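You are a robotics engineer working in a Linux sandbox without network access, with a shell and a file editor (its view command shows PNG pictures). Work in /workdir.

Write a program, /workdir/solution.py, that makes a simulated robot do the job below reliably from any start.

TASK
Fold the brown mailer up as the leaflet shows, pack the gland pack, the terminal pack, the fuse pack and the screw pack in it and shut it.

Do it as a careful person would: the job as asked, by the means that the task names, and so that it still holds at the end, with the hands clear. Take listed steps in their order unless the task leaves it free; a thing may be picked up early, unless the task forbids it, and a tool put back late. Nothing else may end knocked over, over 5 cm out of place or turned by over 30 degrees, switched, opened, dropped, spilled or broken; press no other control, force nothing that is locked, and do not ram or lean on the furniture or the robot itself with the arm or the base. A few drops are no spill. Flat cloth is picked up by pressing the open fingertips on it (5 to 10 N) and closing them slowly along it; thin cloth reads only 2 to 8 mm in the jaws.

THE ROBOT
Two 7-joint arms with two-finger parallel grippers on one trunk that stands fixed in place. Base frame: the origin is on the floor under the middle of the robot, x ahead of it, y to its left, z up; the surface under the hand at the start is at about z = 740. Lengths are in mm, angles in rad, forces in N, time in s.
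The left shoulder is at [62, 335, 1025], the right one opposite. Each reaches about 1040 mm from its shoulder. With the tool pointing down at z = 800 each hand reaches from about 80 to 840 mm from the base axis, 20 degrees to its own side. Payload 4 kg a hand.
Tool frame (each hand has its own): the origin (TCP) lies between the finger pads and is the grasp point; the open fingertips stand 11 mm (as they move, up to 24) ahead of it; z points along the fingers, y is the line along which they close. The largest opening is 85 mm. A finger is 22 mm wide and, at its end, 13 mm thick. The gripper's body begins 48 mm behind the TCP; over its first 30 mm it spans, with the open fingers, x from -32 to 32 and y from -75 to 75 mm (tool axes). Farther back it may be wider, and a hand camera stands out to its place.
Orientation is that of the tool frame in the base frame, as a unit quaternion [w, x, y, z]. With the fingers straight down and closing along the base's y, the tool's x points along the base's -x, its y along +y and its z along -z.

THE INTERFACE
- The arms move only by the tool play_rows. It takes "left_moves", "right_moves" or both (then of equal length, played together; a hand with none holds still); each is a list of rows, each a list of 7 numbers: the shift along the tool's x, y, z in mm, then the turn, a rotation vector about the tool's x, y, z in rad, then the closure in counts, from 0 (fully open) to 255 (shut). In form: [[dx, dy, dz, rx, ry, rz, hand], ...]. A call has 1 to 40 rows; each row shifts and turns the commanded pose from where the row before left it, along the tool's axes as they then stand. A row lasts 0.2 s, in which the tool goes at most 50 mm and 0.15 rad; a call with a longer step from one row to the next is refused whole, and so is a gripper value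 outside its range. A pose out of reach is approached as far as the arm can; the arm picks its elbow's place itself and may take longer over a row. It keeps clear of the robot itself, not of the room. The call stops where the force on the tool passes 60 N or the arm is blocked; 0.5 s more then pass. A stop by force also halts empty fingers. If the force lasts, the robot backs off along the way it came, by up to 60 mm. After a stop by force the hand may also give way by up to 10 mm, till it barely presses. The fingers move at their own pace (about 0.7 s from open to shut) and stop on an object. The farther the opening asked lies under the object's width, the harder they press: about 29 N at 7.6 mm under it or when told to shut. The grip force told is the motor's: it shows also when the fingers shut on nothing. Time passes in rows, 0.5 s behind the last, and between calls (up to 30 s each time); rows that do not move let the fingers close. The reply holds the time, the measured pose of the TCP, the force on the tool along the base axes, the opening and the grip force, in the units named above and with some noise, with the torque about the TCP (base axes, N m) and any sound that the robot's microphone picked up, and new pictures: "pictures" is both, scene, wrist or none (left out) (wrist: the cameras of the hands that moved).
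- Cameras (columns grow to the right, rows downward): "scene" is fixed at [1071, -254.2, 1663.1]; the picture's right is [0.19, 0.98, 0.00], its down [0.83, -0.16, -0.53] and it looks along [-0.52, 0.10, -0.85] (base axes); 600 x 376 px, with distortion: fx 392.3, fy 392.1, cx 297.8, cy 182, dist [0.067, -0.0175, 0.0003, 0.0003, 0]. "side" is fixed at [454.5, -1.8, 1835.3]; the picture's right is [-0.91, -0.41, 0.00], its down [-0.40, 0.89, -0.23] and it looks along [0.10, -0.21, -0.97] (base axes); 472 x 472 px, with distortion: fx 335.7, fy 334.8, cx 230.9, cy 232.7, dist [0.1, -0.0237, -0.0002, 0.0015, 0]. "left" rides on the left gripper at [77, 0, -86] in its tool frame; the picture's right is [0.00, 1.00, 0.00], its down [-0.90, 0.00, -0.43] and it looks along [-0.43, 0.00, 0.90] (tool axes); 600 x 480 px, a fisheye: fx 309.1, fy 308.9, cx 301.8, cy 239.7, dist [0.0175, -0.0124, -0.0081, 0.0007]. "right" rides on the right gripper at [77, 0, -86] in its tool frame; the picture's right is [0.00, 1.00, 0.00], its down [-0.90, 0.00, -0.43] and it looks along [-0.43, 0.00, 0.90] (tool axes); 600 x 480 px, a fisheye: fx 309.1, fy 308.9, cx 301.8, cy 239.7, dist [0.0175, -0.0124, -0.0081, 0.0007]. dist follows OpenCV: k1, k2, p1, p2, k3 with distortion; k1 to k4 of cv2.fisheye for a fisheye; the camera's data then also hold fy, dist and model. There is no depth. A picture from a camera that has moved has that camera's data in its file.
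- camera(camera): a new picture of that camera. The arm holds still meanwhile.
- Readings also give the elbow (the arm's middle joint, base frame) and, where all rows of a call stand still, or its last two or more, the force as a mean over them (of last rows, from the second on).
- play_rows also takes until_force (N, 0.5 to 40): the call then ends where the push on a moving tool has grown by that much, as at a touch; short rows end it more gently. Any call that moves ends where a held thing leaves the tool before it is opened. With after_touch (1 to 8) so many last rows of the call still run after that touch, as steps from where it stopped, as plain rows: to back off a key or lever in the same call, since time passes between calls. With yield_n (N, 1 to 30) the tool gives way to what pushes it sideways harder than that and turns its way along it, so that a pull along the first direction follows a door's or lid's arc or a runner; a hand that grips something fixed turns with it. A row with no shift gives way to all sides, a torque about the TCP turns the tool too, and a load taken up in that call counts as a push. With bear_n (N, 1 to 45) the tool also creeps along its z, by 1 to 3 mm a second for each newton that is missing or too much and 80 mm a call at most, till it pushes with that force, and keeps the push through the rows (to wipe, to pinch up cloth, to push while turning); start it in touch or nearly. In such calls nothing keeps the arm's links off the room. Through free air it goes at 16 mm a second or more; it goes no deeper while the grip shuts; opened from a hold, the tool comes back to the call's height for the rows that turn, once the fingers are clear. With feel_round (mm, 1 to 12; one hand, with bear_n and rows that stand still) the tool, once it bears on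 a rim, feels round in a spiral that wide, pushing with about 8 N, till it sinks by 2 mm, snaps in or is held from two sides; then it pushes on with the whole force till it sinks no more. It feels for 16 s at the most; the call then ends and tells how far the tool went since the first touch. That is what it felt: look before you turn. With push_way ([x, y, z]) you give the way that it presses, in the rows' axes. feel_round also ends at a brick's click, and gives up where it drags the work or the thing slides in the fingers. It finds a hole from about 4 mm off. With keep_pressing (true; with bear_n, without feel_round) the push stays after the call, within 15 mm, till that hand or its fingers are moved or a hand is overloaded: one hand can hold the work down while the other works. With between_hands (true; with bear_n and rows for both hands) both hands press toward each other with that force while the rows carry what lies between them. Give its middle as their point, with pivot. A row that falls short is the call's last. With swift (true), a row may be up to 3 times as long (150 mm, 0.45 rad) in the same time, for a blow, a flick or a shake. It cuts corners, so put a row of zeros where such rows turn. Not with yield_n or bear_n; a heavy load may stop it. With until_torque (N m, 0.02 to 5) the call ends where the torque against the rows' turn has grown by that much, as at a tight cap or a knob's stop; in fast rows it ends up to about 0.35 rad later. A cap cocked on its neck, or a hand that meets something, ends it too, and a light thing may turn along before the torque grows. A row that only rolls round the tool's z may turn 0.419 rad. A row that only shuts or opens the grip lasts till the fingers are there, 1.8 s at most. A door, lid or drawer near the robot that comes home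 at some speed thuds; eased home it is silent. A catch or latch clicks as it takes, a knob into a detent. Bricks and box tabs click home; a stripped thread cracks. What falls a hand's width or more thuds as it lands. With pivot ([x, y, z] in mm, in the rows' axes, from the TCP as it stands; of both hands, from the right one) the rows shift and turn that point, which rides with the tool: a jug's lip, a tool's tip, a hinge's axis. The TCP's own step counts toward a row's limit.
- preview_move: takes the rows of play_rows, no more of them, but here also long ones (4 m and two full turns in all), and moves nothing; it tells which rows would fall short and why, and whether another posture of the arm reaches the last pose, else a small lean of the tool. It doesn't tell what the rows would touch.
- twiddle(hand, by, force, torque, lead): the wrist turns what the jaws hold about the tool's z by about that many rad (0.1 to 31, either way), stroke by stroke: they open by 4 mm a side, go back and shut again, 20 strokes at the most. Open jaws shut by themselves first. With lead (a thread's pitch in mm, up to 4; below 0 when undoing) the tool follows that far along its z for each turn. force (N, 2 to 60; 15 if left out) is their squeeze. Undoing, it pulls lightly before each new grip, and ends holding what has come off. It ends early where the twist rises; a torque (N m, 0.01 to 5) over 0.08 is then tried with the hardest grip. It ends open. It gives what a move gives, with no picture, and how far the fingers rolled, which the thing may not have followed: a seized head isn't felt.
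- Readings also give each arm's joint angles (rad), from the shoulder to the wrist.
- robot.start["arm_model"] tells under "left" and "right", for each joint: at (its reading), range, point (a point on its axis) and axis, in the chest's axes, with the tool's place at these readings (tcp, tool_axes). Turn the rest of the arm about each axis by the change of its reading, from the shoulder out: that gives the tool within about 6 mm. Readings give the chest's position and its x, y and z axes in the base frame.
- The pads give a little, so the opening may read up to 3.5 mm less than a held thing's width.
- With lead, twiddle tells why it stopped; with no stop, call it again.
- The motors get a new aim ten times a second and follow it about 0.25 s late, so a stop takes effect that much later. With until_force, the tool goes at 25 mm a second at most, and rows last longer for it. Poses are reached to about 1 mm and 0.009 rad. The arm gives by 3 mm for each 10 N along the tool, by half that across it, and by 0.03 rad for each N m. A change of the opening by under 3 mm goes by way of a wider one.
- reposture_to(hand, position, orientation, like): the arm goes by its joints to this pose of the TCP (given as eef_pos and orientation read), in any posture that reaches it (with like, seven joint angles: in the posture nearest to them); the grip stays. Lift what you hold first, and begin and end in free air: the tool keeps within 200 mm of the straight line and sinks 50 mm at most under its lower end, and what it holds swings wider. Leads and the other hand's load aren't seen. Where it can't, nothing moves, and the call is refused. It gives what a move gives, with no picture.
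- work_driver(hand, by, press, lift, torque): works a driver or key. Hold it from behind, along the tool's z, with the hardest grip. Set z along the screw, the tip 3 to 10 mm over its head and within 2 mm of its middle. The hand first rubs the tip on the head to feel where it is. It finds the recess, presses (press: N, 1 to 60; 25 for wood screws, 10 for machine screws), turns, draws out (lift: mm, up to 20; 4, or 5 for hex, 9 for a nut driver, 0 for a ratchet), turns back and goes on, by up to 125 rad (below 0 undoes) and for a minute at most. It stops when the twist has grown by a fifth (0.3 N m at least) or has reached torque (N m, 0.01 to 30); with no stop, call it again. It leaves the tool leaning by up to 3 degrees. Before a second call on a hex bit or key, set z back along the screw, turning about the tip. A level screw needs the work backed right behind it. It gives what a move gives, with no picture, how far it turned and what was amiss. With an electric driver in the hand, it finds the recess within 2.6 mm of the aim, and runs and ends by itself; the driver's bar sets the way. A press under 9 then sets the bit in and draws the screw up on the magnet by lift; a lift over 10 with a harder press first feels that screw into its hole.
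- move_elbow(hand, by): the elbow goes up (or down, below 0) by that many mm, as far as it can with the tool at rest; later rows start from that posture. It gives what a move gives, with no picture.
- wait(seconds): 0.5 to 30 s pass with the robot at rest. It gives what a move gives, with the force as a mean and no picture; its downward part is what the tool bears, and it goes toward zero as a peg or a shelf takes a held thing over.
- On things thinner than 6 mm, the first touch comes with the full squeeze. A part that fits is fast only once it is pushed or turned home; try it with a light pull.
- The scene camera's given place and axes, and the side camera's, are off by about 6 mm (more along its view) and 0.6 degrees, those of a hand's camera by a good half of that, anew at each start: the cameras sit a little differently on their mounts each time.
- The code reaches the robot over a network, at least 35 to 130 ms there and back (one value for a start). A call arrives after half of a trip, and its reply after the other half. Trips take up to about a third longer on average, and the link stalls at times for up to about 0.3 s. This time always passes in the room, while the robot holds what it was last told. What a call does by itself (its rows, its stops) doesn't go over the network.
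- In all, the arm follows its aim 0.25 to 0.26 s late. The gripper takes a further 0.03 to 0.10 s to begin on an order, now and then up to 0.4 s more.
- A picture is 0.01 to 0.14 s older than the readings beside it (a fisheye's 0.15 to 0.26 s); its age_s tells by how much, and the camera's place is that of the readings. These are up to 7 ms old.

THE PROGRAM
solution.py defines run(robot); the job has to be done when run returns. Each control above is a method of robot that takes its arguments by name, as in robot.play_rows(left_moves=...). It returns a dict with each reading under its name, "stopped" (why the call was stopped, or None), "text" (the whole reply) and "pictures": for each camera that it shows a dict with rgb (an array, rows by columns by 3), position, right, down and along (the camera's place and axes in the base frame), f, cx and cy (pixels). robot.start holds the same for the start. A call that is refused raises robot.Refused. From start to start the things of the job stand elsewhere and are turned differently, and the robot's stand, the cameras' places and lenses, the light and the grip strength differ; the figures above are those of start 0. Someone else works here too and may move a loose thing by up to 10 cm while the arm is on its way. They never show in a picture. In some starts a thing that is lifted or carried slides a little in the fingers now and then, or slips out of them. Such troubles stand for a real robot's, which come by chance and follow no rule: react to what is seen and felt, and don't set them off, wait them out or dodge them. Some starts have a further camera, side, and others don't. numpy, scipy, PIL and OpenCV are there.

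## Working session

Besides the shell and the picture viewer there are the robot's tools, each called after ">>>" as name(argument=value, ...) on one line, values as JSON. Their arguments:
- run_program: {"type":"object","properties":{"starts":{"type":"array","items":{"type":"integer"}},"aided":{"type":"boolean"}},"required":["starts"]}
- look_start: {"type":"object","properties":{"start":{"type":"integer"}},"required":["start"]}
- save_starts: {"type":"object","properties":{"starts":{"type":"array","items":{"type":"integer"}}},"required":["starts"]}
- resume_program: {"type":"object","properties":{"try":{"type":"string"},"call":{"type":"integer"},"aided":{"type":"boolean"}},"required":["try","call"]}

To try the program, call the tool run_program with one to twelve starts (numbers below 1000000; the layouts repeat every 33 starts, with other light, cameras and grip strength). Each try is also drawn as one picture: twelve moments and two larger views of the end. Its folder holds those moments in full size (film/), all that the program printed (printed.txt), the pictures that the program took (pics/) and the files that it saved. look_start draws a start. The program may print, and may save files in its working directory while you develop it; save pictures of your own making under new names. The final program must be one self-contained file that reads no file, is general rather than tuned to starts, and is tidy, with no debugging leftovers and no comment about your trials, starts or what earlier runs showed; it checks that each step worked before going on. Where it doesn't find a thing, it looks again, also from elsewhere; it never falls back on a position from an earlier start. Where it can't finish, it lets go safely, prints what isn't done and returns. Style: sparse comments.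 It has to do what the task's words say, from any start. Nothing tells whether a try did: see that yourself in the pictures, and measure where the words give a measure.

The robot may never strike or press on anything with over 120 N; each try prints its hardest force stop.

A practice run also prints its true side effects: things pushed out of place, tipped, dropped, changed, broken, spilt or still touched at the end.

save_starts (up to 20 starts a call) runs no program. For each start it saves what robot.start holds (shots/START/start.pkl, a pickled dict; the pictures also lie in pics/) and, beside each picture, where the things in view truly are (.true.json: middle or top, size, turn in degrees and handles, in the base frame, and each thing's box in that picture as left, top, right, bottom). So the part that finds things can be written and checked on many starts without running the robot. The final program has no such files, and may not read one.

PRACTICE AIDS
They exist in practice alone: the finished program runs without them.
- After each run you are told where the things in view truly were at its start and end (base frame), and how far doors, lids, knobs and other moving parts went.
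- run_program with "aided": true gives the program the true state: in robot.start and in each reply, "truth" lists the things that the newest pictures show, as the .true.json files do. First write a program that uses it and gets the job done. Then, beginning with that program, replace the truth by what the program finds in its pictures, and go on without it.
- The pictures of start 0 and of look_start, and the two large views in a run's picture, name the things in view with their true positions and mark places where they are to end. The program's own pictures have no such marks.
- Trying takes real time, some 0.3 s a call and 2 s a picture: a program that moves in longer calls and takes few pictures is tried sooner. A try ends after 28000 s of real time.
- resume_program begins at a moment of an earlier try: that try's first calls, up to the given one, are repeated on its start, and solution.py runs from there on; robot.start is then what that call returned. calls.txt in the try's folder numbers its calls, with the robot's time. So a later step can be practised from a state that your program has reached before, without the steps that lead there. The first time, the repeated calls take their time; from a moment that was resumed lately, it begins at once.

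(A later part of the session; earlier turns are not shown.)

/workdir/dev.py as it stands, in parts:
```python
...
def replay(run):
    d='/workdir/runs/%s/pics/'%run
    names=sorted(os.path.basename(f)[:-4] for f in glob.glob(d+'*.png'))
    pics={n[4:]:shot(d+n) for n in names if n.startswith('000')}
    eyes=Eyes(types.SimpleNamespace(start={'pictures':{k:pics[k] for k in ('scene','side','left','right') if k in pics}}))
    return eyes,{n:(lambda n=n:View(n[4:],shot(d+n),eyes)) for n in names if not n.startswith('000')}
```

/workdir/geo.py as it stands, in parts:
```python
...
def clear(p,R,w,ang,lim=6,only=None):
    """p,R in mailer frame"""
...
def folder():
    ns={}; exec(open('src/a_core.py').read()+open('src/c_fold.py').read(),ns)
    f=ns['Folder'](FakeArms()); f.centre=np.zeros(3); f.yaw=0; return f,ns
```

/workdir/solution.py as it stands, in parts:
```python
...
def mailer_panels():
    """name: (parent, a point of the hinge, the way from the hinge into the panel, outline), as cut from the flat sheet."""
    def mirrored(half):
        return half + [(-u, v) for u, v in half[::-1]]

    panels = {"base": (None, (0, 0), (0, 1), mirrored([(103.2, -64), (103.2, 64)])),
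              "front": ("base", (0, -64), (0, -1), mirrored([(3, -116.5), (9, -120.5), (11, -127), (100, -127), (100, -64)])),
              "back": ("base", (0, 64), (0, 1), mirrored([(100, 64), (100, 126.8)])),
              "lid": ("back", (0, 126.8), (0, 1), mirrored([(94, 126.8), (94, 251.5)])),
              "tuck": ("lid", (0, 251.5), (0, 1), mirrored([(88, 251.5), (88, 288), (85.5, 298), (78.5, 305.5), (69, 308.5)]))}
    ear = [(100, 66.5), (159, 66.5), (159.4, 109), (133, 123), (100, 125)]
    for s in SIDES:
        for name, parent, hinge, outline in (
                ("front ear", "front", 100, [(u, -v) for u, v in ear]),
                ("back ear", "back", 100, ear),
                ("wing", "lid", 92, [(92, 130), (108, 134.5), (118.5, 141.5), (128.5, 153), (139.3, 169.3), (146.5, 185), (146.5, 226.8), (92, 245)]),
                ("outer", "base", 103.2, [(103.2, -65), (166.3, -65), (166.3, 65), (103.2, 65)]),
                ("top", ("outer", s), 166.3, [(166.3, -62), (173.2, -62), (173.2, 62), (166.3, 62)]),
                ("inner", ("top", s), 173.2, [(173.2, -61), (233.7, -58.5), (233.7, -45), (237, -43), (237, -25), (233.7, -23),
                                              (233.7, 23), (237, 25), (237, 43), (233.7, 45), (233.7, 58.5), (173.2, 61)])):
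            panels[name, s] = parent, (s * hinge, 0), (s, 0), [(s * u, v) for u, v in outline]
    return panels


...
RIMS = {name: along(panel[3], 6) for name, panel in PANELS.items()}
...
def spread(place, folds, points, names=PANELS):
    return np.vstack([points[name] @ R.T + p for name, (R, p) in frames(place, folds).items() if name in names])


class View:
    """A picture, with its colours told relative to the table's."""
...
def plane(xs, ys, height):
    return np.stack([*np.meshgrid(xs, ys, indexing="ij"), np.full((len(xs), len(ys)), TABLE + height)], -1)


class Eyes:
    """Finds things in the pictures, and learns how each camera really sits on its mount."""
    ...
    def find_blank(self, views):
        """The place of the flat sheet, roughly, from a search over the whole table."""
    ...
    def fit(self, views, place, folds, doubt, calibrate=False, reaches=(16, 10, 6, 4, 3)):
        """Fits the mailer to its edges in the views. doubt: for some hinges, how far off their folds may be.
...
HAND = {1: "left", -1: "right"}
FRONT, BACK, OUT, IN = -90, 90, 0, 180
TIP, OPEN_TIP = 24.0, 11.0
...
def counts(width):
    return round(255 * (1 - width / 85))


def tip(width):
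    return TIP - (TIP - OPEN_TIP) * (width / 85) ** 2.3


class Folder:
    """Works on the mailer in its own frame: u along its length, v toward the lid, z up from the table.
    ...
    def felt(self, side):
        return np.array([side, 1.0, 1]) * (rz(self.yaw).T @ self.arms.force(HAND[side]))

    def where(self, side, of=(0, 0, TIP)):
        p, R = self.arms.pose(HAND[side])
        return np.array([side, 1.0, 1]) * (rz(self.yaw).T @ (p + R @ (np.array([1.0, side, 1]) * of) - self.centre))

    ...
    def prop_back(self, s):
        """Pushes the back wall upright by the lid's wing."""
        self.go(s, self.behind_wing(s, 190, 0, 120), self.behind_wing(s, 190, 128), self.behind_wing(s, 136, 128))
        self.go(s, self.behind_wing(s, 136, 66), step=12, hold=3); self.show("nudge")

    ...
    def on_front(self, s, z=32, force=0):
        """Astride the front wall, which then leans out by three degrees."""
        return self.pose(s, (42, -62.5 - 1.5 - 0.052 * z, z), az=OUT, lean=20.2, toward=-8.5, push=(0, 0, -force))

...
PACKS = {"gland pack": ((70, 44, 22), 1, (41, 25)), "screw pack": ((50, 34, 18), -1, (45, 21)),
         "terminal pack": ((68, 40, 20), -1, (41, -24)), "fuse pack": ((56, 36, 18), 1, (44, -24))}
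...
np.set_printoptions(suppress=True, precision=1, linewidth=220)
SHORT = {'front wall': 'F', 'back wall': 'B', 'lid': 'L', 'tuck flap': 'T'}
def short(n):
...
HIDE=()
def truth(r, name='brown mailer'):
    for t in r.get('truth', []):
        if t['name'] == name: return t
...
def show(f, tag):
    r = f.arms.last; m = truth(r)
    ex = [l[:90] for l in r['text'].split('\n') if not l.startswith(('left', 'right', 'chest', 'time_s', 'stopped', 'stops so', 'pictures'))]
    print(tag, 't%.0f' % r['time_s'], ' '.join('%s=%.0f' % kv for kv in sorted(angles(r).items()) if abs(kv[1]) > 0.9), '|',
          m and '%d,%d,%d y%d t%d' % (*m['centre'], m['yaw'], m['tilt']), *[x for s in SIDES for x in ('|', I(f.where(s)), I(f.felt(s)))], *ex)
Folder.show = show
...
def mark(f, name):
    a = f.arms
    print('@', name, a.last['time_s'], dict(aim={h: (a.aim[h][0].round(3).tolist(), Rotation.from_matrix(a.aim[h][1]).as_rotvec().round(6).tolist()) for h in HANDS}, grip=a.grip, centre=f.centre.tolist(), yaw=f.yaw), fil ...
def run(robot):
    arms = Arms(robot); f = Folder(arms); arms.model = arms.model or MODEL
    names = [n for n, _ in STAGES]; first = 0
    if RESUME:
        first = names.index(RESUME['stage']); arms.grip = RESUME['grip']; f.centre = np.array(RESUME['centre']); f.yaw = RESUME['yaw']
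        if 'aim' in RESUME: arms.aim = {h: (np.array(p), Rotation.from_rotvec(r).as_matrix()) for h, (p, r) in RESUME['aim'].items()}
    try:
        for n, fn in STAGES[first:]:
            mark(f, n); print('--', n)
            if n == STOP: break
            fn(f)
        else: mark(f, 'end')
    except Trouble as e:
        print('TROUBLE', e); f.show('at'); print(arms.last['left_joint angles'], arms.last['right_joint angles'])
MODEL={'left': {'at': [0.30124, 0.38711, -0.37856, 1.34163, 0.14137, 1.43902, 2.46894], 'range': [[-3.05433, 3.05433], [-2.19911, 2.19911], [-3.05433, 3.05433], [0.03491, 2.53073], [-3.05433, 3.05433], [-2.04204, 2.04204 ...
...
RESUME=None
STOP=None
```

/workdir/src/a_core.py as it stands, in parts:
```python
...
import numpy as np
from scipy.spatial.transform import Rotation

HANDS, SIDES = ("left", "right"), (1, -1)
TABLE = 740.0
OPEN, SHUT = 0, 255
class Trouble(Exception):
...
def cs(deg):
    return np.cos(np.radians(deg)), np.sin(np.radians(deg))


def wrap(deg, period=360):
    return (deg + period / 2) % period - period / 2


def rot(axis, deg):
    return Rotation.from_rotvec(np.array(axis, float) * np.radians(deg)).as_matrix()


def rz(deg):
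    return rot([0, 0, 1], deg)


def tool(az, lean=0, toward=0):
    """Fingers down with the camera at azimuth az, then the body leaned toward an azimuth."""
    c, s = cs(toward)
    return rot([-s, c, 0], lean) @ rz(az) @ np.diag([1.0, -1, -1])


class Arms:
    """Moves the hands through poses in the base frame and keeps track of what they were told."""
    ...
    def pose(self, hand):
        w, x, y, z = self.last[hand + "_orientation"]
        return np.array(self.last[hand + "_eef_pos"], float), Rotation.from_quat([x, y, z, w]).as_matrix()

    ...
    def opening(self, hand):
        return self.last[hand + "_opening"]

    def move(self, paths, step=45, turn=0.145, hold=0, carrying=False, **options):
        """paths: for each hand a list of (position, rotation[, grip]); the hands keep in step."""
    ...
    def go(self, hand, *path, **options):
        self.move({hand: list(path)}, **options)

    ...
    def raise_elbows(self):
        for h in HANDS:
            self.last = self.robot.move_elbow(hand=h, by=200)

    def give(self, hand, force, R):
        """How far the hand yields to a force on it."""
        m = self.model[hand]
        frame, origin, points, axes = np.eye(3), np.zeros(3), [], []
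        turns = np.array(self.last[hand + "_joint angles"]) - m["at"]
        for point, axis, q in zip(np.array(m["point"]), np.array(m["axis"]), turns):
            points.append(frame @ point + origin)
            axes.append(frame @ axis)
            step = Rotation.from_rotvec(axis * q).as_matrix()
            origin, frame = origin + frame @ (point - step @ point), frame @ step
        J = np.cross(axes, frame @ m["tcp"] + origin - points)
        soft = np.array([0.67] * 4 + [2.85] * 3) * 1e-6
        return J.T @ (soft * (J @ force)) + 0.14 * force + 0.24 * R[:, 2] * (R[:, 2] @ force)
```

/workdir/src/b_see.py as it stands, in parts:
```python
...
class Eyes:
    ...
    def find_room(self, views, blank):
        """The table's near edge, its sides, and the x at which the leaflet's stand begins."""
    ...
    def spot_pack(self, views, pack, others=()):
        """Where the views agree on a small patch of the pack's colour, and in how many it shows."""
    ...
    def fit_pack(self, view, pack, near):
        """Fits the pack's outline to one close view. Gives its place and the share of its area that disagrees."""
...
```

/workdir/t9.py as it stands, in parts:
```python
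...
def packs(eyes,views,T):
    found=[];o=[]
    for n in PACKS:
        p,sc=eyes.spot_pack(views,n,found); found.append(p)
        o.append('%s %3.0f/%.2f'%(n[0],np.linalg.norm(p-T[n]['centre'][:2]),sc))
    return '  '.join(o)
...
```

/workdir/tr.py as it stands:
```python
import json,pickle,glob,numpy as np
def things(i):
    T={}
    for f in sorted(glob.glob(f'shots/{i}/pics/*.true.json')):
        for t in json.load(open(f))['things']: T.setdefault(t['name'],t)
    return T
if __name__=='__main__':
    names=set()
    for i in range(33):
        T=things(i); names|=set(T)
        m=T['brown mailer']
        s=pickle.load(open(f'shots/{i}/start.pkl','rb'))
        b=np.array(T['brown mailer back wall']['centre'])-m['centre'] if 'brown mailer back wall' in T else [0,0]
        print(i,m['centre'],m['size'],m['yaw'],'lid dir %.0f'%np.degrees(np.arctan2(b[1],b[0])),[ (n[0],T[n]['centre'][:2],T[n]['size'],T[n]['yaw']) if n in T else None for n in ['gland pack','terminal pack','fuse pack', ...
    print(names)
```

```bash
cd /workdir; cat > src/d_pack.py <<'E'


SHOULDER = {"left": (62, 335, 1025), "right": (62, -335, 1025)}
BITE = 11


def reaching(hand, point, az, ahead):
    """The fingertips on a point and pointing down, or leaned toward the shoulder where it is far."""
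    back = SHOULDER[hand] - np.add(point, (0, 0, 310))
    lean = max(0, np.linalg.norm(back) - 695) / 5.2
    R = tool(az, lean, np.degrees(np.arctan2(back[1], back[0])))
    return np.add(point, (0, 0, 10 * cs(lean)[1])) - ahead * R[:, 2], R


class Grip:
    """A way to hold a pack: by its ends or across, and how far off its middle."""

    def __init__(self, hand, pack, across=False, off=0):
        self.hand, self.pack, self.across, self.off = hand, pack, across, off
        self.width, self.height = PACKS[pack][across], PACKS[pack][2]

    def azimuth(self, yaw):
        return wrap(yaw + (0 if self.across else 90), 180)

    def at(self, x, y, az, lift=0):
        """The pose that has the pack's underside that high over the table."""
        return reaching(self.hand, (x, y, TABLE + self.height - BITE + lift) + rz(az)[:, 0] * self.off, az, tip(self.width))

    def check(self, arms):
        if not self.width - 6 < arms.opening(self.hand) < self.width + 2.5:
            raise Trouble(f"the {self.pack} isn't held as it should be")

    def pick(self, arms, x, y, yaw, lift):
        hand, az = self.hand, self.azimuth(yaw)
        arms.go(hand, self.at(x, y, az, 55) + (counts(min(85, self.width + 30)),), turn=0.149)
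        arms.go(hand, self.at(x, y, az, 22))
        arms.go(hand, self.at(x, y, az), step=8, until_force=9)
        arms.go(hand, self.at(x, y, az) + (SHUT,), hold=3)
        self.check(arms)
        arms.go(hand, self.at(x, y, az, lift), carrying=True)

    def put(self, arms, x, y):
        arms.go(self.hand, self.at(x, y, 0, 35), self.at(x, y, 0, 12), carrying=True)
        self.check(arms)
        arms.go(self.hand, self.at(x, y, 0), step=6, hold=1, carrying=True)
        arms.go(self.hand, self.at(x, y, 0) + (counts(self.width + 12),), hold=3)
        arms.go(self.hand, self.at(x, y, 0, 100))

    def stow(self, folder, side, u, v):
        """Sets the pack in the mailer, tipped so that the hand clears the side wall."""
        arms, Q = folder.arms, rz(folder.yaw)
        foot = folder.centre + Q @ (side * (u - self.width / 2), v, 0)
        turn = rot(-side * Q[:, 1], np.degrees((18.5 + BITE - self.height) / (self.width + 32)))
        p, R = self.at(*(folder.centre + Q @ (side * u, v, 0))[:2], folder.yaw + FRONT)

        def at(out, forward, lift):
            return foot + turn @ (p - foot) + Q @ (side * out, -forward, lift), turn @ R

        arms.go(self.hand, at(150, 25 + v, 80), at(40, 25 + v, 80), at(0, 0, 70), carrying=True)
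        self.check(arms)
        arms.go(self.hand, at(0, 0, 14), carrying=True)
        arms.go(self.hand, at(0, 0, 3), step=6, hold=1, carrying=True); folder.show("set")
        arms.go(self.hand, at(0, 0, 3) + (counts(self.width + 5),), hold=3)
        arms.go(self.hand, at(0, 0, 70), at(60, 40 + v, 90), at(190, 50 + v, 100))
E
cat > src/e_job.py <<'E'


HOME = np.array([510.0, 0, 90])
NOOK = np.array([169.3, 73, 0])
OUTLINE = spread((0, 0, 0), {}, {name: rim[0][::3] for name, rim in RIMS.items()})[:, :2]


def outline(place):
    return OUTLINE @ rz(place[2])[:2, :2].T + place[:2]


class Job:
    def __init__(self, robot):
        self.arms, self.eyes = Arms(robot), Eyes(robot)
        self.folder = Folder(self.arms)
        self.place, self.folds = self.eyes.find_blank(self.eyes.first), {}
        self.packs, self.packed = {}, []

    @property
    def place(self):
        return np.r_[self.folder.centre[:2], self.folder.yaw]

    @place.setter
    def place(self, place):
        self.folder.centre, self.folder.yaw = np.r_[place[:2], TABLE], place[2]

    def attempt(self, step, *args, tries=3):
        for left in range(tries)[::-1]:
            try:
                return step(*args)
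            except Trouble as trouble:
                self.folder.show("AGAIN " + str(trouble))
                if not left:
                    raise
                self.let_go()

    def let_go(self):
        arms = self.arms
        for h in HANDS:
            arms.go(h, arms.pose(h) + (counts(min(85, arms.opening(h) + 10)),), hold=3)
        arms.move({h: [(p + (0, 0, max(0, min(100, 900 - p[2]))), R)] for h in HANDS for p, R in [arms.pose(h)]})

    def rest(self, *sides):
        self.arms.move({HAND[s]: [(np.array([450.0, s * 340, 960]), tool(0), OPEN)] for s in sides})

    def survey(self):
        """Looks the table over with the hands rolled both ways, which also shows how the cameras sit."""
        arms, eyes, (x, y, _) = self.arms, self.eyes, self.place
        spot = {HAND[s]: np.array([np.clip(x - 30, 430, 530), np.clip(y, -100, 100) + s * 160, 1010]) for s in SIDES}
        R = {h: arms.pose(h)[1] for h in HANDS}
        arms.move({h: [(spot[h], R[h])] for h in HANDS}, hold=1)
        views = eyes.look(*HANDS)
        way = {HAND[s]: -s * np.sign(arms.last[HAND[s] + "_joint angles"][6]) for s in SIDES}
        arms.move({h: [(spot[h], R[h] @ rz(way[h] * 90)), (spot[h], tool(0))] for h in HANDS}, turn=0.41)
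        arms.raise_elbows()
        views += eyes.look(*HANDS) + eyes.first
        self.place = eyes.fit(views, eyes.find_blank(views), {}, {}, calibrate=True)[0]; self.report("survey")
        self.edge, self.ends, self.stand = eyes.find_room(views, self.place)
        self.spot_packs(views)

    def spot_packs(self, views):
        seen = []
        for pack in PACKS:
            near, score = self.eyes.spot_pack(views, pack, seen)
            if score > 0.5 and pack not in self.packed:
                self.packs[pack] = np.r_[near, 0]
                seen.append(near)

    def look_round(self):
        self.rest(*SIDES)
        self.arms.move({HAND[s]: [(np.array([480.0, s * 330, 1060]), tool(0))] for s in SIDES}, hold=2)
        self.spot_packs(self.eyes.look(*HANDS, *self.eyes.fixed))

    def sight(self, hand, pack):
        """Hovers over a pack till it is seen to lie right below."""
        for _ in range(4):
            if pack in self.packs:
                x, y, _ = self.packs[pack]
                self.arms.go(hand, reaching(hand, (x, y, TABLE + 120), 0, OPEN_TIP) + (OPEN,), hold=2)
                view, = self.eyes.look(hand)
                near, score = self.eyes.spot_pack([view], pack, [at for name, at in self.packs.items() if name != pack])
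                place, misfit = self.eyes.fit_pack(view, pack, near); self.report_pack(pack, place, score, misfit)
                if score > 0.2 and misfit < 0.35:
                    self.packs[pack] = place
                    if np.hypot(place[0] - x, place[1] - y) < 30:
                        return place
                    continue
            self.look_round()
        raise Trouble(f"the {pack} wasn't found")

    def legs(self):
        """The way to slide the flat sheet home: for each leg, the nooks to hold it by and the places it passes."""
        x, y, yaw = self.place
        off, legs = wrap(yaw - HOME[2]), []
        for goal in (0,) if abs(off) < 98 else (90 * np.sign(off), 0):
            nook = NOOK * (1, 1 if wrap((off + goal) / 2, 180) < 0 else -1, 1)
            path = []
            for yaw in HOME[2] + np.linspace(off, goal, int(abs(goal - off) / 7) + 2):
                nearest = self.edge + max(100, 24 + abs((rz(yaw) @ nook)[0]))
                farthest = self.stand - 25 - outline(np.r_[0, 0, yaw])[:, 0].max()
                path.append(np.r_[min(max(HOME[0], nearest), farthest), HOME[1], yaw])
            start = [np.r_[x, y, path[0][2]], np.r_[min(x, path[0][0]), y, path[0][2]]]
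            legs.append((nook, start + path))
            (x, y, _), off = path[-1], goal
        return legs

    def in_the_way(self, points):
        """Which of the points the sheet would sweep over, or the hands as they fold it."""
        places = [place for _, path in self.legs() for a, b in zip(path, path[1:]) for place in np.linspace(a, b, 4)]
        swept = cKDTree(np.vstack([outline(place) for place in places])).query(points)[0] < 65
        x, y = abs(points - HOME[:2]).T
        return swept | (points[:, 0] < HOME[0] + 190) & (y < 350) | (x < 90) & (y < 470)

    def others(self, pack):
        return np.array([at[:2] for name, at in self.packs.items() if name != pack] + [(0, 0)])

    def park(self, pack):
        side = 1 if self.packs.get(pack, (0, 0))[1] > 0 else -1
        hand, others = HAND[side], self.others(pack)
        self.rest(-side)
        x, y, yaw = self.sight(hand, pack)

        def room(grip):
            reach = rz(grip.azimuth(yaw))[:2, 1] * (grip.width / 2 + 20)
            return min(65, cdist([(x, y) + reach, (x, y) - reach], others).min())

        spots = plane(np.arange(self.edge + 60, self.stand - 70, 10), np.arange(self.ends[0] + 60, self.ends[1] - 60, 10), 0)[..., :2].reshape(-1, 2)
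        spots = spots[~self.in_the_way(spots) & (cdist(spots, others).min(1) > 115) & (cdist(spots, [SHOULDER[hand][:2]])[:, 0] < 675)]
        if not len(spots):
            raise Trouble(f"there is no room to set the {pack} aside")
        spot = spots[cdist(spots, [(620, side * 400), (x, y)]).dot((1, 0.4)).argmin()]
        grip = max((Grip(hand, pack, across) for across in (True, False)), key=room)
        grip.pick(self.arms, x, y, yaw, 35)
        grip.put(self.arms, *spot)
        self.packs[pack] = np.r_[spot, 0]

    def clear_table(self):
        for pack in PACKS:
            if pack not in self.packs or self.in_the_way(self.packs[pack][None, :2])[0] or cdist([self.packs[pack][:2]], self.others(pack)).min() < 100:
                self.attempt(self.park, pack)

    def in_nooks(self, nook, place, height, gap=0, squeeze=0):
        """Both hands' poses, with a fingertip in each of two opposite nooks of the sheet's outline."""
        Q, poses = rz(place[2]), {}
        az = wrap(place[2] - self.facing, 180) + self.facing
        for corner in (nook, -nook):
            hand = HAND[1 if (Q @ corner)[1] > 0 else -1]
            p, R = reaching(hand, np.r_[place[:2], TABLE + height] + Q @ (corner + gap * np.sign(corner)), az, TIP)
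            poses[hand] = p + self.arms.give(hand, -squeeze * Q @ corner / np.linalg.norm(corner), R), R, SHUT
        return poses

    def together(self, *poses, **options):
        self.arms.move({h: [pose[h] for pose in poses] for h in HANDS}, **options)

    def over_sheet(self, az):
        x, y, _ = self.place
        self.arms.move({HAND[s]: [(np.array([np.clip(x, 400, 600), y + s * 190, 960]), tool(s * az), OPEN)] for s in SIDES}, hold=2)
        return self.eyes.look(*HANDS)

    def bring_home(self):
        for _ in range(6):
            views = self.over_sheet(0) + self.eyes.look(*self.eyes.fixed)
            self.place = self.eyes.fit(views, self.eyes.find_blank(views), {}, {})[0]; self.report("sheet")
            if np.all(abs(self.place[:2] - HOME[:2]) < (6, 12)) and abs(wrap(self.place[2] - HOME[2])) < 2.5:
                return
            nook, path = self.legs()[0]
            self.facing = wrap((path[0][2] + path[-1][2]) / 2, 180)
            self.together(self.in_nooks(nook, path[0], 70, 9))
            self.arms.raise_elbows()
            self.together(self.in_nooks(nook, path[0], 8, 9))
            self.together(self.in_nooks(nook, path[0], -2, 9), step=5); self.folder.show("down")
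            self.together(self.in_nooks(nook, path[0], -2, squeeze=4), step=4, hold=2); self.folder.show("squeeze")
            self.together(*[self.in_nooks(nook, place, -2, squeeze=4) for place in path], step=22, hold=2); self.folder.show("carried")
            self.together(*[self.in_nooks(nook, path[-1], *at) for at in ((-1, 0), (-1, 4), (60, 6))], step=20)
            self.place = path[-1]
        raise Trouble("the sheet couldn't be brought before the robot")

    def calibrate(self):
        views = self.over_sheet(-85)
        self.over_sheet(0)
        views += self.over_sheet(85) + self.eyes.look(*self.eyes.fixed)
        self.place = self.eyes.fit(views, self.place, {}, {}, calibrate=True)[0]; self.report("calibrated")
E
sed -i 's/^from scipy.spatial.transform import Rotation/from scipy.spatial import cKDTree\nfrom scipy.spatial.distance import cdist\nfrom scipy.spatial.transform import Rotation/' src/a_core.py
cat > src/z_dev.py <<'E'


import time, pickle, base64
np.set_printoptions(suppress=True, precision=1, linewidth=220)
SHORT = {'front wall': 'F', 'back wall': 'B', 'lid': 'L', 'tuck flap': 'T'}
def short(n):
    n = n[13:]
    return SHORT.get(n) or n[0] + ''.join(w[0].upper() for w in n.split()[1:])
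def angles(r): return {short(t['name']): t['now'] for t in r.get('truth', []) if 'now' in t}
def truth(r, name='brown mailer'):
    for t in r.get('truth', []):
        if t['name'] == name: return t
I=lambda a: '('+' '.join('%.1f'%x for x in a)+')'
def log(*a): print(*a, file=open('log.txt', 'a'))
def show(f, tag):
    r = f.arms.last; m = truth(r)
    ex = [l[:90] for l in r['text'].split('\n') if not l.startswith(('left', 'right', 'chest', 'time_s', 'stopped', 'stops so', 'pictures'))]
    (both_ if tag.startswith('AGAIN') else log)(tag, 't%.0f' % r['time_s'], ' '.join('%s=%.0f' % kv for kv in sorted(angles(r).items()) if abs(kv[1]) > 0.9), '|',
          m and '%d,%d,%d y%d t%d' % (*m['centre'], m['yaw'], m['tilt']), *[x for s in SIDES for x in ('|', I(f.where(s)), I(f.felt(s)))], *ex)
def both_(*a): log(*a); print(*a)
Folder.show = show
SEEN = {}
def look(self, *cameras):
    out = []
    for camera in cameras:
        r = self.robot.camera(camera=camera); out.append(View(camera, r['pictures'][camera], self))
        SEEN.update({t['name']: t for t in r.get('truth', [])})
    return out
Eyes.look = look
def nick(n): return {'front':'F','back':'B','lid':'L','tuck':'T'}.get(n) or ('l' if n[1]>0 else 'r')+{'front ear':'FE','back ear':'BE','wing':'W','outer':'OW','top':'WT','inner':'IW'}[n[0]]
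def report(j, tag):
    m = SEEN.get('brown mailer'); d = j.eyes.debug
    log('SEE', tag, 't%.0f' % j.arms.last['time_s'], I(j.place), m and 'err '+I([*(j.place[:2]-m['centre'][:2]), wrap(j.place[2]-m['yaw'])]), 'n%d res%.2f u%s' % (len(d[1]), np.median(abs(d[1])), I(d[2][:3])),
        ' '.join('%s=%.0f' % (nick(k), v) for k, v in j.folds.items()), '| true', ' '.join('%s=%.0f' % kv for kv in sorted(angles({'truth': SEEN.values()}).items()) if abs(kv[1]) > 0.9))
    SEEN.clear()
def report_pack(j, pack, place, score, misfit):
    m = SEEN.get(pack)
    log('PACK', pack[0], 't%.0f' % j.arms.last['time_s'], I(place), m and 'err '+I([*(place[:2]-m['centre'][:2]), wrap(place[2]-m['yaw'], 180)]), 'score %.2f misfit %.2f' % (score, misfit))
    SEEN.clear()
Job.report, Job.report_pack = report, report_pack
def mark(j, name):
    a, e = j.arms, j.eyes
    st = dict(job={k: v for k, v in vars(j).items() if k not in ('arms', 'eyes', 'folder')}, aim=a.aim, grip=a.grip, place=j.place, mounts=e.mounts, table=e.table, fixed=e.fixed, model=a.model)
    print('@', name, a.last['time_s'], base64.b64encode(pickle.dumps(st)).decode(), file=open('marks.txt', 'a'))
def run(robot):
    names = [n for n, _ in STAGES]; first = 0
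    if RESUME:
        first = names.index(RESUME[0]); st = pickle.loads(base64.b64decode(RESUME[1]))
        j = Job.__new__(Job); j.arms = a = Arms(robot); j.eyes = e = Eyes.__new__(Eyes); j.folder = Folder(a); e.robot = robot
        vars(j).update(st['job']); a.aim, a.grip, a.model, j.place, e.mounts, e.table, e.fixed = (st[k] for k in ('aim', 'grip', 'model', 'place', 'mounts', 'table', 'fixed'))
    else: j = Job(robot)
    try:
        for n, fn in STAGES[first:]:
            mark(j, n); log('--', n)
            if n == STOP: break
            fn(j)
        else: mark(j, 'end')
        print('reached', n)
    except (Trouble, robot.Refused) as e:
        both_('TROUBLE in', n, e); j.folder.show('at'); log(j.arms.last['left_joint angles'], j.arms.last['right_joint angles'])
E
cat > mk.py <<'E'
import sys,glob
a=sys.argv[1:]; stop=None
if a and a[-1].startswith('stop='): stop=a.pop()[5:]
res=None
if a:
    d='runs/'+a[0] if '_' in a[0] else glob.glob('runs/%03d_*'%int(a[0]))[0]; stage=a[1]; want=a[2] if len(a)>2 else stage
    mf=glob.glob(d+'/**/marks.txt',recursive=True)[0]
    l=[x for x in open(mf) if x.startswith('@ '+want+' ')][-1].split()
    res=(stage,l[3])
    calls=[x.split() for x in open(d+'/calls.txt')]
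    print('try',d[5:],'call',[c[0] for c in calls if abs(float(c[1])-float(l[2]))<0.06])
src=''.join(open(f).read() for f in sorted(glob.glob('src/*.py')))+open('e1.py').read()+f'\nRESUME={res!r}\nSTOP={stop!r}\n'
compile(src,'solution.py','exec'); open('solution.py','w').write(src)
E
cat > e1.py <<'E'
STAGES=[('survey',Job.survey),('clear',Job.clear_table),('home',Job.bring_home),('calibrate',Job.calibrate)]
E
python3 mk.py; cat > t11.py <<'E'
from dev import *
for s,(e,st) in {2:(245,800),6:(345,870),9:(340,875),11:(245,715),28:(295,775),32:(395,920)}.items():
    j=Job.__new__(Job); j.folder=Folder(None); m=things(s)['brown mailer']; j.place=np.r_[m['centre'][:2],m['yaw']]; j.edge,j.stand=e,st
    print(s,[(n[1],np.round(np.array(p)[[0,1,2,len(p)//2,-1]]).astype(int).tolist()) for n,p in j.legs()], j.in_the_way(np.array([things(s)[n]['centre'][:2] for n in PACKS])))
E
python3 t11.py
```

```text
2 [(np.float64(-73.0), [[541, -36, -50], [491, -36, -50], [491, 0, -50], [510, 0, -31], [510, 0, 0]]), (np.float64(73.0), [[510, 0, 0], [510, 0, 0], [510, 0, 0], [510, 0, 42], [510, 0, 90]])] [ True  True  True  True]
6 [(np.float64(73.0), [[611, 115, 234], [510, 115, 234], [510, 0, 234], [510, 0, 214], [538, 0, 180]]), (np.float64(-73.0), [[538, 0, 180], [538, 0, 180], [538, 0, 180], [510, 0, 138], [510, 0, 90]])] [ True  True False  True]
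9 [(np.float64(73.0), [[628, -124, 1], [532, -124, 1], [532, 0, 1], [510, 0, 42], [510, 0, 90]])] [ True  True  True  True]
11 [(np.float64(-73.0), [[353, -39, -86], [353, -39, -86], [378, 0, -86], [415, 0, -46], [453, 0, 0]]), (np.float64(73.0), [[453, 0, 0], [453, 0, 0], [453, 0, 0], [481, 0, 42], [510, 0, 90]])] [ True  True  True  True]
28 [(np.float64(73.0), [[580, -213, 248], [438, -213, 248], [438, 0, 248], [491, 0, 221], [510, 0, 180]]), (np.float64(-73.0), [[510, 0, 180], [510, 0, 180], [510, 0, 180], [510, 0, 138], [510, 0, 90]])] [ True  True  True  True]
32 [(np.float64(-73.0), [[607, -107, 144], [513, -107, 144], [513, 0, 144], [510, 0, 124], [510, 0, 90]])] [ True  True  True False]
```

>>> run_program(starts=[2,6,11,32], aided=true)

```text
start 2: the program ran to its end; ended at 119 s after 81 calls; force stops 0; side effects: kit fuses on the floor; kit glands on the floor; kit leaflet is still touched; picture: runs/061_start2/film.png
truly, at the start (base frame, mm): brown mailer middle [541.0, -36.0, 743.0], turned -50.0 degrees; gland pack middle [467.0, 319.0, 751.0], turned 54.0 degrees; brown mailer inside top [544.0, -34.0, 744.0], turned -50.0 degrees; terminal pack middle [358.0, -182.0, 750.0], turned 171.0 degrees; fuse pack middle [311.0, 215.0, 749.0], turned 128.0 degrees; screw pack middle [524.0, -334.0, 749.0], turned 159.0 degrees; brown mailer left back ear middle [530.0, 123.0, 742.0], turned to 1.0 degrees (shut 90.0, open 0.0); brown mailer left lid wing middle [612.0, 175.0, 743.0], turned to 0.7 degrees (shut 90.0, open 0.0); brown mailer left wall top middle [432.0, 94.0, 741.0], turned to 0.1 degrees (shut 90.0, open 0.0); brown mailer left inner wall middle [409.0, 120.0, 742.0], turned to 0.0 degrees (shut 90.0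, open 0.0); brown mailer left outer wall middle [454.0, 67.0, 741.0], turned to 0.7 degrees (shut 90.0, open 0.0); brown mailer right front ear middle [552.0, -195.0, 745.0], turned to -0.2 degrees (shut 90.0, open 0.0); brown mailer back wall middle [614.0, 25.0, 743.0], turned to -0.0 degrees (shut 90.0, open 0.0); brown mailer lid middle [686.0, 86.0, 744.0], turned to 1.0 degrees (shut 90.0, open 0.0); brown mailer front wall middle [468.0, -98.0, 743.0], turned to 0.1 degrees (shut 90.0, open 0.0); brown mailer left front ear middle [386.0, 1.0, 742.0], turned to 0.8 degrees (shut 90.0, open 0.0)
truly, at the end (base frame, mm): brown mailer middle [504.0, -12.0, 742.0], turned 59.0 degrees; gland pack middle [280.0, 269.0, 11.0], turned 149.0 degrees; brown mailer inside top [501.0, -10.0, 743.0], turned 59.0 degrees; terminal pack middle [620.0, -405.0, 750.0], turned 179.0 degrees; fuse pack middle [131.0, 332.0, 9.0], turned -179.0 degrees; screw pack middle [522.0, -476.0, 749.0], turned 180.0 degrees; brown mailer left front ear middle [518.0, -171.0, 742.0], turned to 0.2 degrees (shut 90.0, open 0.0); brown mailer right back ear middle [490.0, 147.0, 743.0], turned to 0.2 degrees (shut 90.0, open 0.0); brown mailer right wall top middle [592.0, 133.0, 742.0], turned to 0.5 degrees (shut 90.0, open 0.0); brown mailer right inner wall middle [610.0, 162.0, 742.0], turned to 0.1 degrees (shut 90.0, open 0.0); brown mailer right outer wall middle [574.0, 103.0, 742.0], turned to -0.5 degrees (shut 90.0, open 0.0); brown mailer front wall middle [585.0, -62.0, 742.0], turned to -0.1 degrees (shut 90.0, open 0.0); brown mailer right lid wing middle [401.0, 186.0, 745.0], turned to 1.7 degrees (shut 90.0, open 0.0); brown mailer left outer wall middle [434.0, -128.0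, 742.0], turned to 0.1 degrees (shut 90.0, open 0.0); brown mailer left wall top middle [416.0, -157.0, 742.0], turned to 0.7 degrees (shut 90.0, open 0.0); brown mailer left inner wall middle [398.0, -187.0, 742.0], turned to 0.0 degrees (shut 90.0, open 0.0)
truly, parts that move: brown mailer left back ear turns from 90 (shut) to 0 (open) degrees: 1 at the start, 0.5 to 1.9 on the way, 0.5 at the end; brown mailer left lid wing turns from 90 (shut) to 0 (open) degrees: 0.7 at the start, 0 to 1 on the way, 0 at the end; brown mailer left wall top turns from 90 (shut) to 0 (open) degrees: 0.1 at the start, -0 to 0.7 on the way, 0.7 at the end; brown mailer left inner wall turns from 90 (shut) to 0 (open) degrees: 0 at the start, 0 to 0.2 on the way, 0 at the end; brown mailer left outer wall turns from 90 (shut) to 0 (open) degrees: 0.7 at the start, -0 to 1.9 on the way, 0.1 at the end; brown mailer right front ear turns from 90 (shut) to 0 (open) degrees: -0.2 at the start, -0.4 to 0.4 on the way, 0.2 at the end; brown mailer back wall turns from 90 (shut) to 0 (open) degrees: -0 at the start, -0.2 to 0.1 on the way, -0 at the end; brown mailer lid turns from 90 (shut) to 0 (open) degrees: 1 at the start, 0.5 to 1.5 on the way, 0.9 at the end
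TROUBLE in home stopped in row 31 (left hand): the arm was blocked (hand on something outside); the commanded pose is now the measured one

start 6: the program ran to its end; ended at 107 s after 69 calls; force stops 1, the hardest at 60 N; side effects: kit box right roll is still touched; picture: runs/061_start6/film.png
truly, at the start (base frame, mm): brown mailer middle [611.0, 115.0, 743.0], turned -126.0 degrees; gland pack middle [426.0, 230.0, 751.0], turned -89.0 degrees; brown mailer inside top [614.0, 112.0, 745.0], turned -126.0 degrees; terminal pack middle [630.0, -135.0, 750.0], turned -121.0 degrees; fuse pack middle [439.0, 482.0, 749.0], turned -76.0 degrees; screw pack middle [445.0, -126.0, 749.0], turned 70.0 degrees; brown mailer right inner wall middle [492.0, -51.0, 742.0], turned to 0.1 degrees (shut 90.0, open 0.0); brown mailer right wall top middle [512.0, -24.0, 742.0], turned to 0.2 degrees (shut 90.0, open 0.0); brown mailer right outer wall middle [533.0, 5.0, 742.0], turned to 0.8 degrees (shut 90.0, open 0.0); brown mailer right front ear middle [460.0, 65.0, 742.0], turned to 0.9 degrees (shut 90.0, open 0.0); brown mailer right back ear middle [613.0, -45.0, 742.0], turned to 1.0 degrees (shut 90.0, open 0.0); brown mailer front wall middle [534.0, 170.0, 743.0], turned to 0.0 degrees (shut 90.0, open 0.0); brown mailer left front ear middle [609.0, 274.0, 745.0], turned to -0.4 degrees (shut 90.0, open 0.0); brown mailer right lid wing middle [699.0, -90.0, 742.0], turned to 1.1 degrees (shut 90.0, open 0.0); brown mailer back wall middle [689.0, 59.0, 743.0], turned to -0.1 degrees (shut 90.0, open 0.0); brown mailer left outer wall middle [690.0, 224.0, 745.0], turned to -0.7 degrees (shut 90.0, open 0.0)
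truly, at the end (base frame, mm): brown mailer middle [522.0, -23.0, 742.0], turned -125.0 degrees; gland pack middle [624.0, 401.0, 751.0], turned 0.0 degrees; brown mailer inside top [525.0, -26.0, 744.0], turned -125.0 degrees; terminal pack middle [620.0, -399.0, 750.0], turned 180.0 degrees; fuse pack middle [439.0, 482.0, 749.0], turned -76.0 degrees; screw pack middle [515.0, -467.0, 749.0], turned 0.0 degrees; brown mailer right wall top middle [424.0, -162.0, 741.0], turned to 0.1 degrees (shut 90.0, open 0.0); brown mailer right outer wall middle [444.0, -133.0, 741.0], turned to 0.4 degrees (shut 90.0, open 0.0); brown mailer right inner wall middle [404.0, -190.0, 742.0], turned to 0.3 degrees (shut 90.0, open 0.0); brown mailer left front ear middle [520.0, 136.0, 743.0], turned to -0.4 degrees (shut 90.0, open 0.0); brown mailer left wall top middle [621.0, 115.0, 742.0], turned to 0.3 degrees (shut 90.0, open 0.0); brown mailer left inner wall middle [641.0, 143.0, 741.0], turned to 1.0 degrees (shut 90.0, open 0.0); brown mailer right back ear middle [524.0, -183.0, 742.0], turned to 0.9 degrees (shut 90.0, open 0.0); brown mailer left outer wall middle [600.0, 87.0, 742.0], turned to -1.7 degrees (shut 90.0, open 0.0); brown mailer right front ear middle [371.0, -74.0, 742.0], turned to 0.5 degrees (shut 90.0, open 0.0); brown mailer right lid wing middle [611.0, -228.0, 742.0], turned to 0.8 degrees (shut 90.0, open 0.0)
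truly, parts that move: brown mailer right inner wall turns from 90 (shut) to 0 (open) degrees: 0.1 at the start, 0 to 0.3 on the way, 0.3 at the end; brown mailer right wall top turns from 90 (shut) to 0 (open) degrees: 0.2 at the start, -0.1 to 0.3 on the way, 0.1 at the end; brown mailer right outer wall turns from 90 (shut) to 0 (open) degrees: 0.8 at the start, 0.4 to 0.9 on the way, 0.4 at the end; brown mailer right front ear turns from 90 (shut) to 0 (open) degrees: 0.9 at the start, 0.5 to 0.9 on the way, 0.5 at the end; brown mailer right back ear turns from 90 (shut) to 0 (open) degrees: 1 at the start, 0.5 to 1.2 on the way, 0.9 at the end; brown mailer front wall turns from 90 (shut) to 0 (open) degrees: 0 at the start, 0 to 0.4 on the way, 0.4 at the end; brown mailer left front ear turns from 90 (shut) to 0 (open) degrees: -0.4 at the start, -0.5 to -0.1 on the way, -0.4 at the end; brown mailer right lid wing turns from 90 (shut) to 0 (open) degrees: 1.1 at the start, 0.8 to 1.1 on the way, 0.8 at the end
TROUBLE in home stopped in row 11 (left hand): the force on the tool passed its limit at 60 N (the readings are from after the stop); the commanded pose is now the measured one

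start 11: the program ran to its end; ended at 166 s after 118 calls; force stops 0; side effects: none; picture: runs/061_start11/film.png
truly, at the start (base frame, mm): brown mailer middle [353.0, -39.0, 741.0], turned -86.0 degrees; gland pack middle [514.0, 294.0, 751.0], turned -42.0 degrees; brown mailer inside top [357.0, -39.0, 743.0], turned -86.0 degrees; terminal pack middle [503.0, -305.0, 750.0], turned -57.0 degrees; fuse pack middle [317.0, 282.0, 749.0], turned 132.0 degrees; screw pack middle [300.0, -326.0, 749.0], turned 117.0 degrees; brown mailer left lid wing middle [535.0, 88.0, 741.0], turned to 0.0 degrees (shut 90.0, open 0.0); brown mailer left back ear middle [438.0, 95.0, 741.0], turned to 0.0 degrees (shut 90.0, open 0.0); brown mailer left inner wall middle [339.0, 164.0, 741.0], turned to 0.0 degrees (shut 90.0, open 0.0); brown mailer left wall top middle [342.0, 130.0, 741.0], turned to 0.0 degrees (shut 90.0, open 0.0); brown mailer right inner wall middle [366.0, -243.0, 741.0], turned to 0.0 degrees (shut 90.0, open 0.0); brown mailer left outer wall middle [344.0, 95.0, 741.0], turned to 0.0 degrees (shut 90.0, open 0.0); brown mailer right wall top middle [364.0, -209.0, 741.0], turned to 0.0 degrees (shut 90.0, open 0.0); brown mailer right back ear middle [455.0, -162.0, 741.0], turned to 0.0 degrees (shut 90.0, open 0.0); brown mailer right outer wall middle [361.0, -174.0, 741.0], turned to 0.0 degrees (shut 90.0, open 0.0); brown mailer right lid wing middle [551.0, -142.0, 741.0], turned to 0.0 degrees (shut 90.0, open 0.0)
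truly, at the end (base frame, mm): brown mailer middle [512.0, -1.0, 742.0], turned 91.0 degrees; gland pack middle [618.0, 400.0, 751.0], turned 0.0 degrees; brown mailer inside top [508.0, -1.0, 743.0], turned 91.0 degrees; terminal pack middle [618.0, -400.0, 750.0], turned 0.0 degrees; fuse pack middle [519.0, 470.0, 749.0], turned -180.0 degrees; screw pack middle [520.0, -470.0, 749.0], turned 180.0 degrees; brown mailer right inner wall middle [510.0, 204.0, 742.0], turned to 0.0 degrees (shut 90.0, open 0.0); brown mailer right wall top middle [510.0, 169.0, 742.0], turned to 0.3 degrees (shut 90.0, open 0.0); brown mailer left inner wall middle [514.0, -205.0, 742.0], turned to 0.0 degrees (shut 90.0, open 0.0); brown mailer left wall top middle [513.0, -170.0, 742.0], turned to 0.3 degrees (shut 90.0, open 0.0); brown mailer right outer wall middle [510.0, 134.0, 742.0], turned to 0.0 degrees (shut 90.0, open 0.0); brown mailer left outer wall middle [513.0, -136.0, 742.0], turned to -0.0 degrees (shut 90.0, open 0.0); brown mailer right front ear middle [605.0, 129.0, 742.0], turned to 0.4 degrees (shut 90.0, open 0.0); brown mailer right back ear middle [416.0, 127.0, 742.0], turned to 1.3 degrees (shut 90.0, open 0.0); brown mailer left back ear middle [419.0, -130.0, 742.0], turned to 0.0 degrees (shut 90.0, open 0.0); brown mailer left front ear middle [607.0, -128.0, 742.0], turned to 1.3 degrees (shut 90.0, open 0.0)
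truly, parts that move: brown mailer left lid wing turns from 90 (shut) to 0 (open) degrees: 0 at the start, 0 to 0.1 on the way, 0.1 at the end; brown mailer left back ear turns from 90 (shut) to 0 (open) degrees: 0 at the start, 0 to 0 on the way, 0 at the end; brown mailer left inner wall turns from 90 (shut) to 0 (open) degrees: 0 at the start, 0 to 0 on the way, 0 at the end; brown mailer left wall top turns from 90 (shut) to 0 (open) degrees: 0 at the start, 0 to 0.3 on the way, 0.3 at the end; brown mailer right inner wall turns from 90 (shut) to 0 (open) degrees: 0 at the start, 0 to 0 on the way, 0 at the end; brown mailer left outer wall turns from 90 (shut) to 0 (open) degrees: 0 at the start, 0 to 0 on the way, -0 at the end; brown mailer right wall top turns from 90 (shut) to 0 (open) degrees: 0 at the start, 0 to 0.3 on the way, 0.3 at the end; brown mailer right back ear turns from 90 (shut) to 0 (open) degrees: 0 at the start, 0 to 1.7 on the way, 1.3 at the end
AGAIN the screw pack isn't held as it should be t78  | 353,-39,741 y-86 t0 | (-373.6 123.6 195.0) (-0.0 -0.2 0.1) | (-282.2 -72.6 5.8) (0.1 -0.1 0.3)
reached calibrate

start 32: the program ran to its end; ended at 102 s after 73 calls; force stops 0; side effects: none; picture: runs/061_start32/film.png
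truly, at the start (base frame, mm): brown mailer middle [607.0, -107.0, 741.0], turned 144.0 degrees; gland pack middle [526.0, 218.0, 751.0], turned 72.0 degrees; brown mailer inside top [604.0, -110.0, 743.0], turned 144.0 degrees; terminal pack middle [755.0, -335.0, 750.0], turned -36.0 degrees; fuse pack middle [655.0, 141.0, 749.0], turned 129.0 degrees; screw pack middle [709.0, -462.0, 749.0], turned 140.0 degrees; brown mailer right front ear middle [557.0, 45.0, 741.0], turned to -0.0 degrees (shut 90.0, open 0.0); brown mailer tuck flap middle [444.0, -335.0, 741.0], turned to -0.0 degrees (shut 90.0, open 0.0); brown mailer right inner wall middle [441.0, 12.0, 741.0], turned to 0.0 degrees (shut 90.0, open 0.0); brown mailer left lid wing middle [590.0, -329.0, 741.0], turned to 0.0 degrees (shut 90.0, open 0.0); brown mailer right wall top middle [468.0, -8.0, 741.0], turned to 0.0 degrees (shut 90.0, open 0.0); brown mailer lid middle [497.0, -261.0, 741.0], turned to 0.0 degrees (shut 90.0, open 0.0); brown mailer right outer wall middle [497.0, -28.0, 741.0], turned to 0.0 degrees (shut 90.0, open 0.0); brown mailer front wall middle [662.0, -29.0, 741.0], turned to 0.0 degrees (shut 90.0, open 0.0); brown mailer left back ear middle [657.0, -258.0, 741.0], turned to 0.0 degrees (shut 90.0, open 0.0); brown mailer back wall middle [551.0, -185.0, 741.0], turned to -0.0 degrees (shut 90.0, open 0.0)
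truly, at the end (base frame, mm): brown mailer middle [512.0, 0.0, 742.0], turned 91.0 degrees; gland pack middle [621.0, 398.0, 751.0], turned 0.0 degrees; brown mailer inside top [508.0, 0.0, 743.0], turned 91.0 degrees; terminal pack middle [589.0, -469.0, 750.0], turned 0.0 degrees; fuse pack middle [698.0, 310.0, 749.0], turned 180.0 degrees; screw pack middle [709.0, -462.0, 749.0], turned 140.0 degrees; brown mailer right inner wall middle [510.0, 204.0, 742.0], turned to -0.0 degrees (shut 90.0, open 0.0); brown mailer left inner wall middle [514.0, -204.0, 742.0], turned to 0.1 degrees (shut 90.0, open 0.0); brown mailer right wall top middle [510.0, 170.0, 742.0], turned to 0.1 degrees (shut 90.0, open 0.0); brown mailer left wall top middle [513.0, -170.0, 742.0], turned to 0.1 degrees (shut 90.0, open 0.0); brown mailer right outer wall middle [511.0, 135.0, 742.0], turned to -0.1 degrees (shut 90.0, open 0.0); brown mailer left outer wall middle [513.0, -135.0, 742.0], turned to -0.1 degrees (shut 90.0, open 0.0); brown mailer right front ear middle [605.0, 130.0, 742.0], turned to 0.0 degrees (shut 90.0, open 0.0); brown mailer left back ear middle [419.0, -129.0, 742.0], turned to 0.0 degrees (shut 90.0, open 0.0); brown mailer right back ear middle [417.0, 128.0, 742.0], turned to 0.0 degrees (shut 90.0, open 0.0); brown mailer left front ear middle [607.0, -128.0, 742.0], turned to 0.1 degrees (shut 90.0, open 0.0)
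truly, parts that move: brown mailer right front ear turns from 90 (shut) to 0 (open) degrees: -0 at the start, -0.1 to -0 on the way, 0 at the end; brown mailer tuck flap turns from 90 (shut) to 0 (open) degrees: -0 at the start, -0 to -0 on the way, -0 at the end; brown mailer right inner wall turns from 90 (shut) to 0 (open) degrees: 0 at the start, 0 to 0 on the way, -0 at the end; brown mailer left lid wing turns from 90 (shut) to 0 (open) degrees: 0 at the start, 0 to 0 on the way, 0 at the end; brown mailer right wall top turns from 90 (shut) to 0 (open) degrees: 0 at the start, 0 to 0.1 on the way, 0.1 at the end; brown mailer lid turns from 90 (shut) to 0 (open) degrees: 0 at the start, 0 to 0 on the way, 0 at the end; brown mailer right outer wall turns from 90 (shut) to 0 (open) degrees: 0 at the start, -0.1 to 0 on the way, -0.1 at the end; brown mailer front wall turns from 90 (shut) to 0 (open) degrees: 0 at the start, 0 to 0 on the way, -0 at the end
reached calibrate
```

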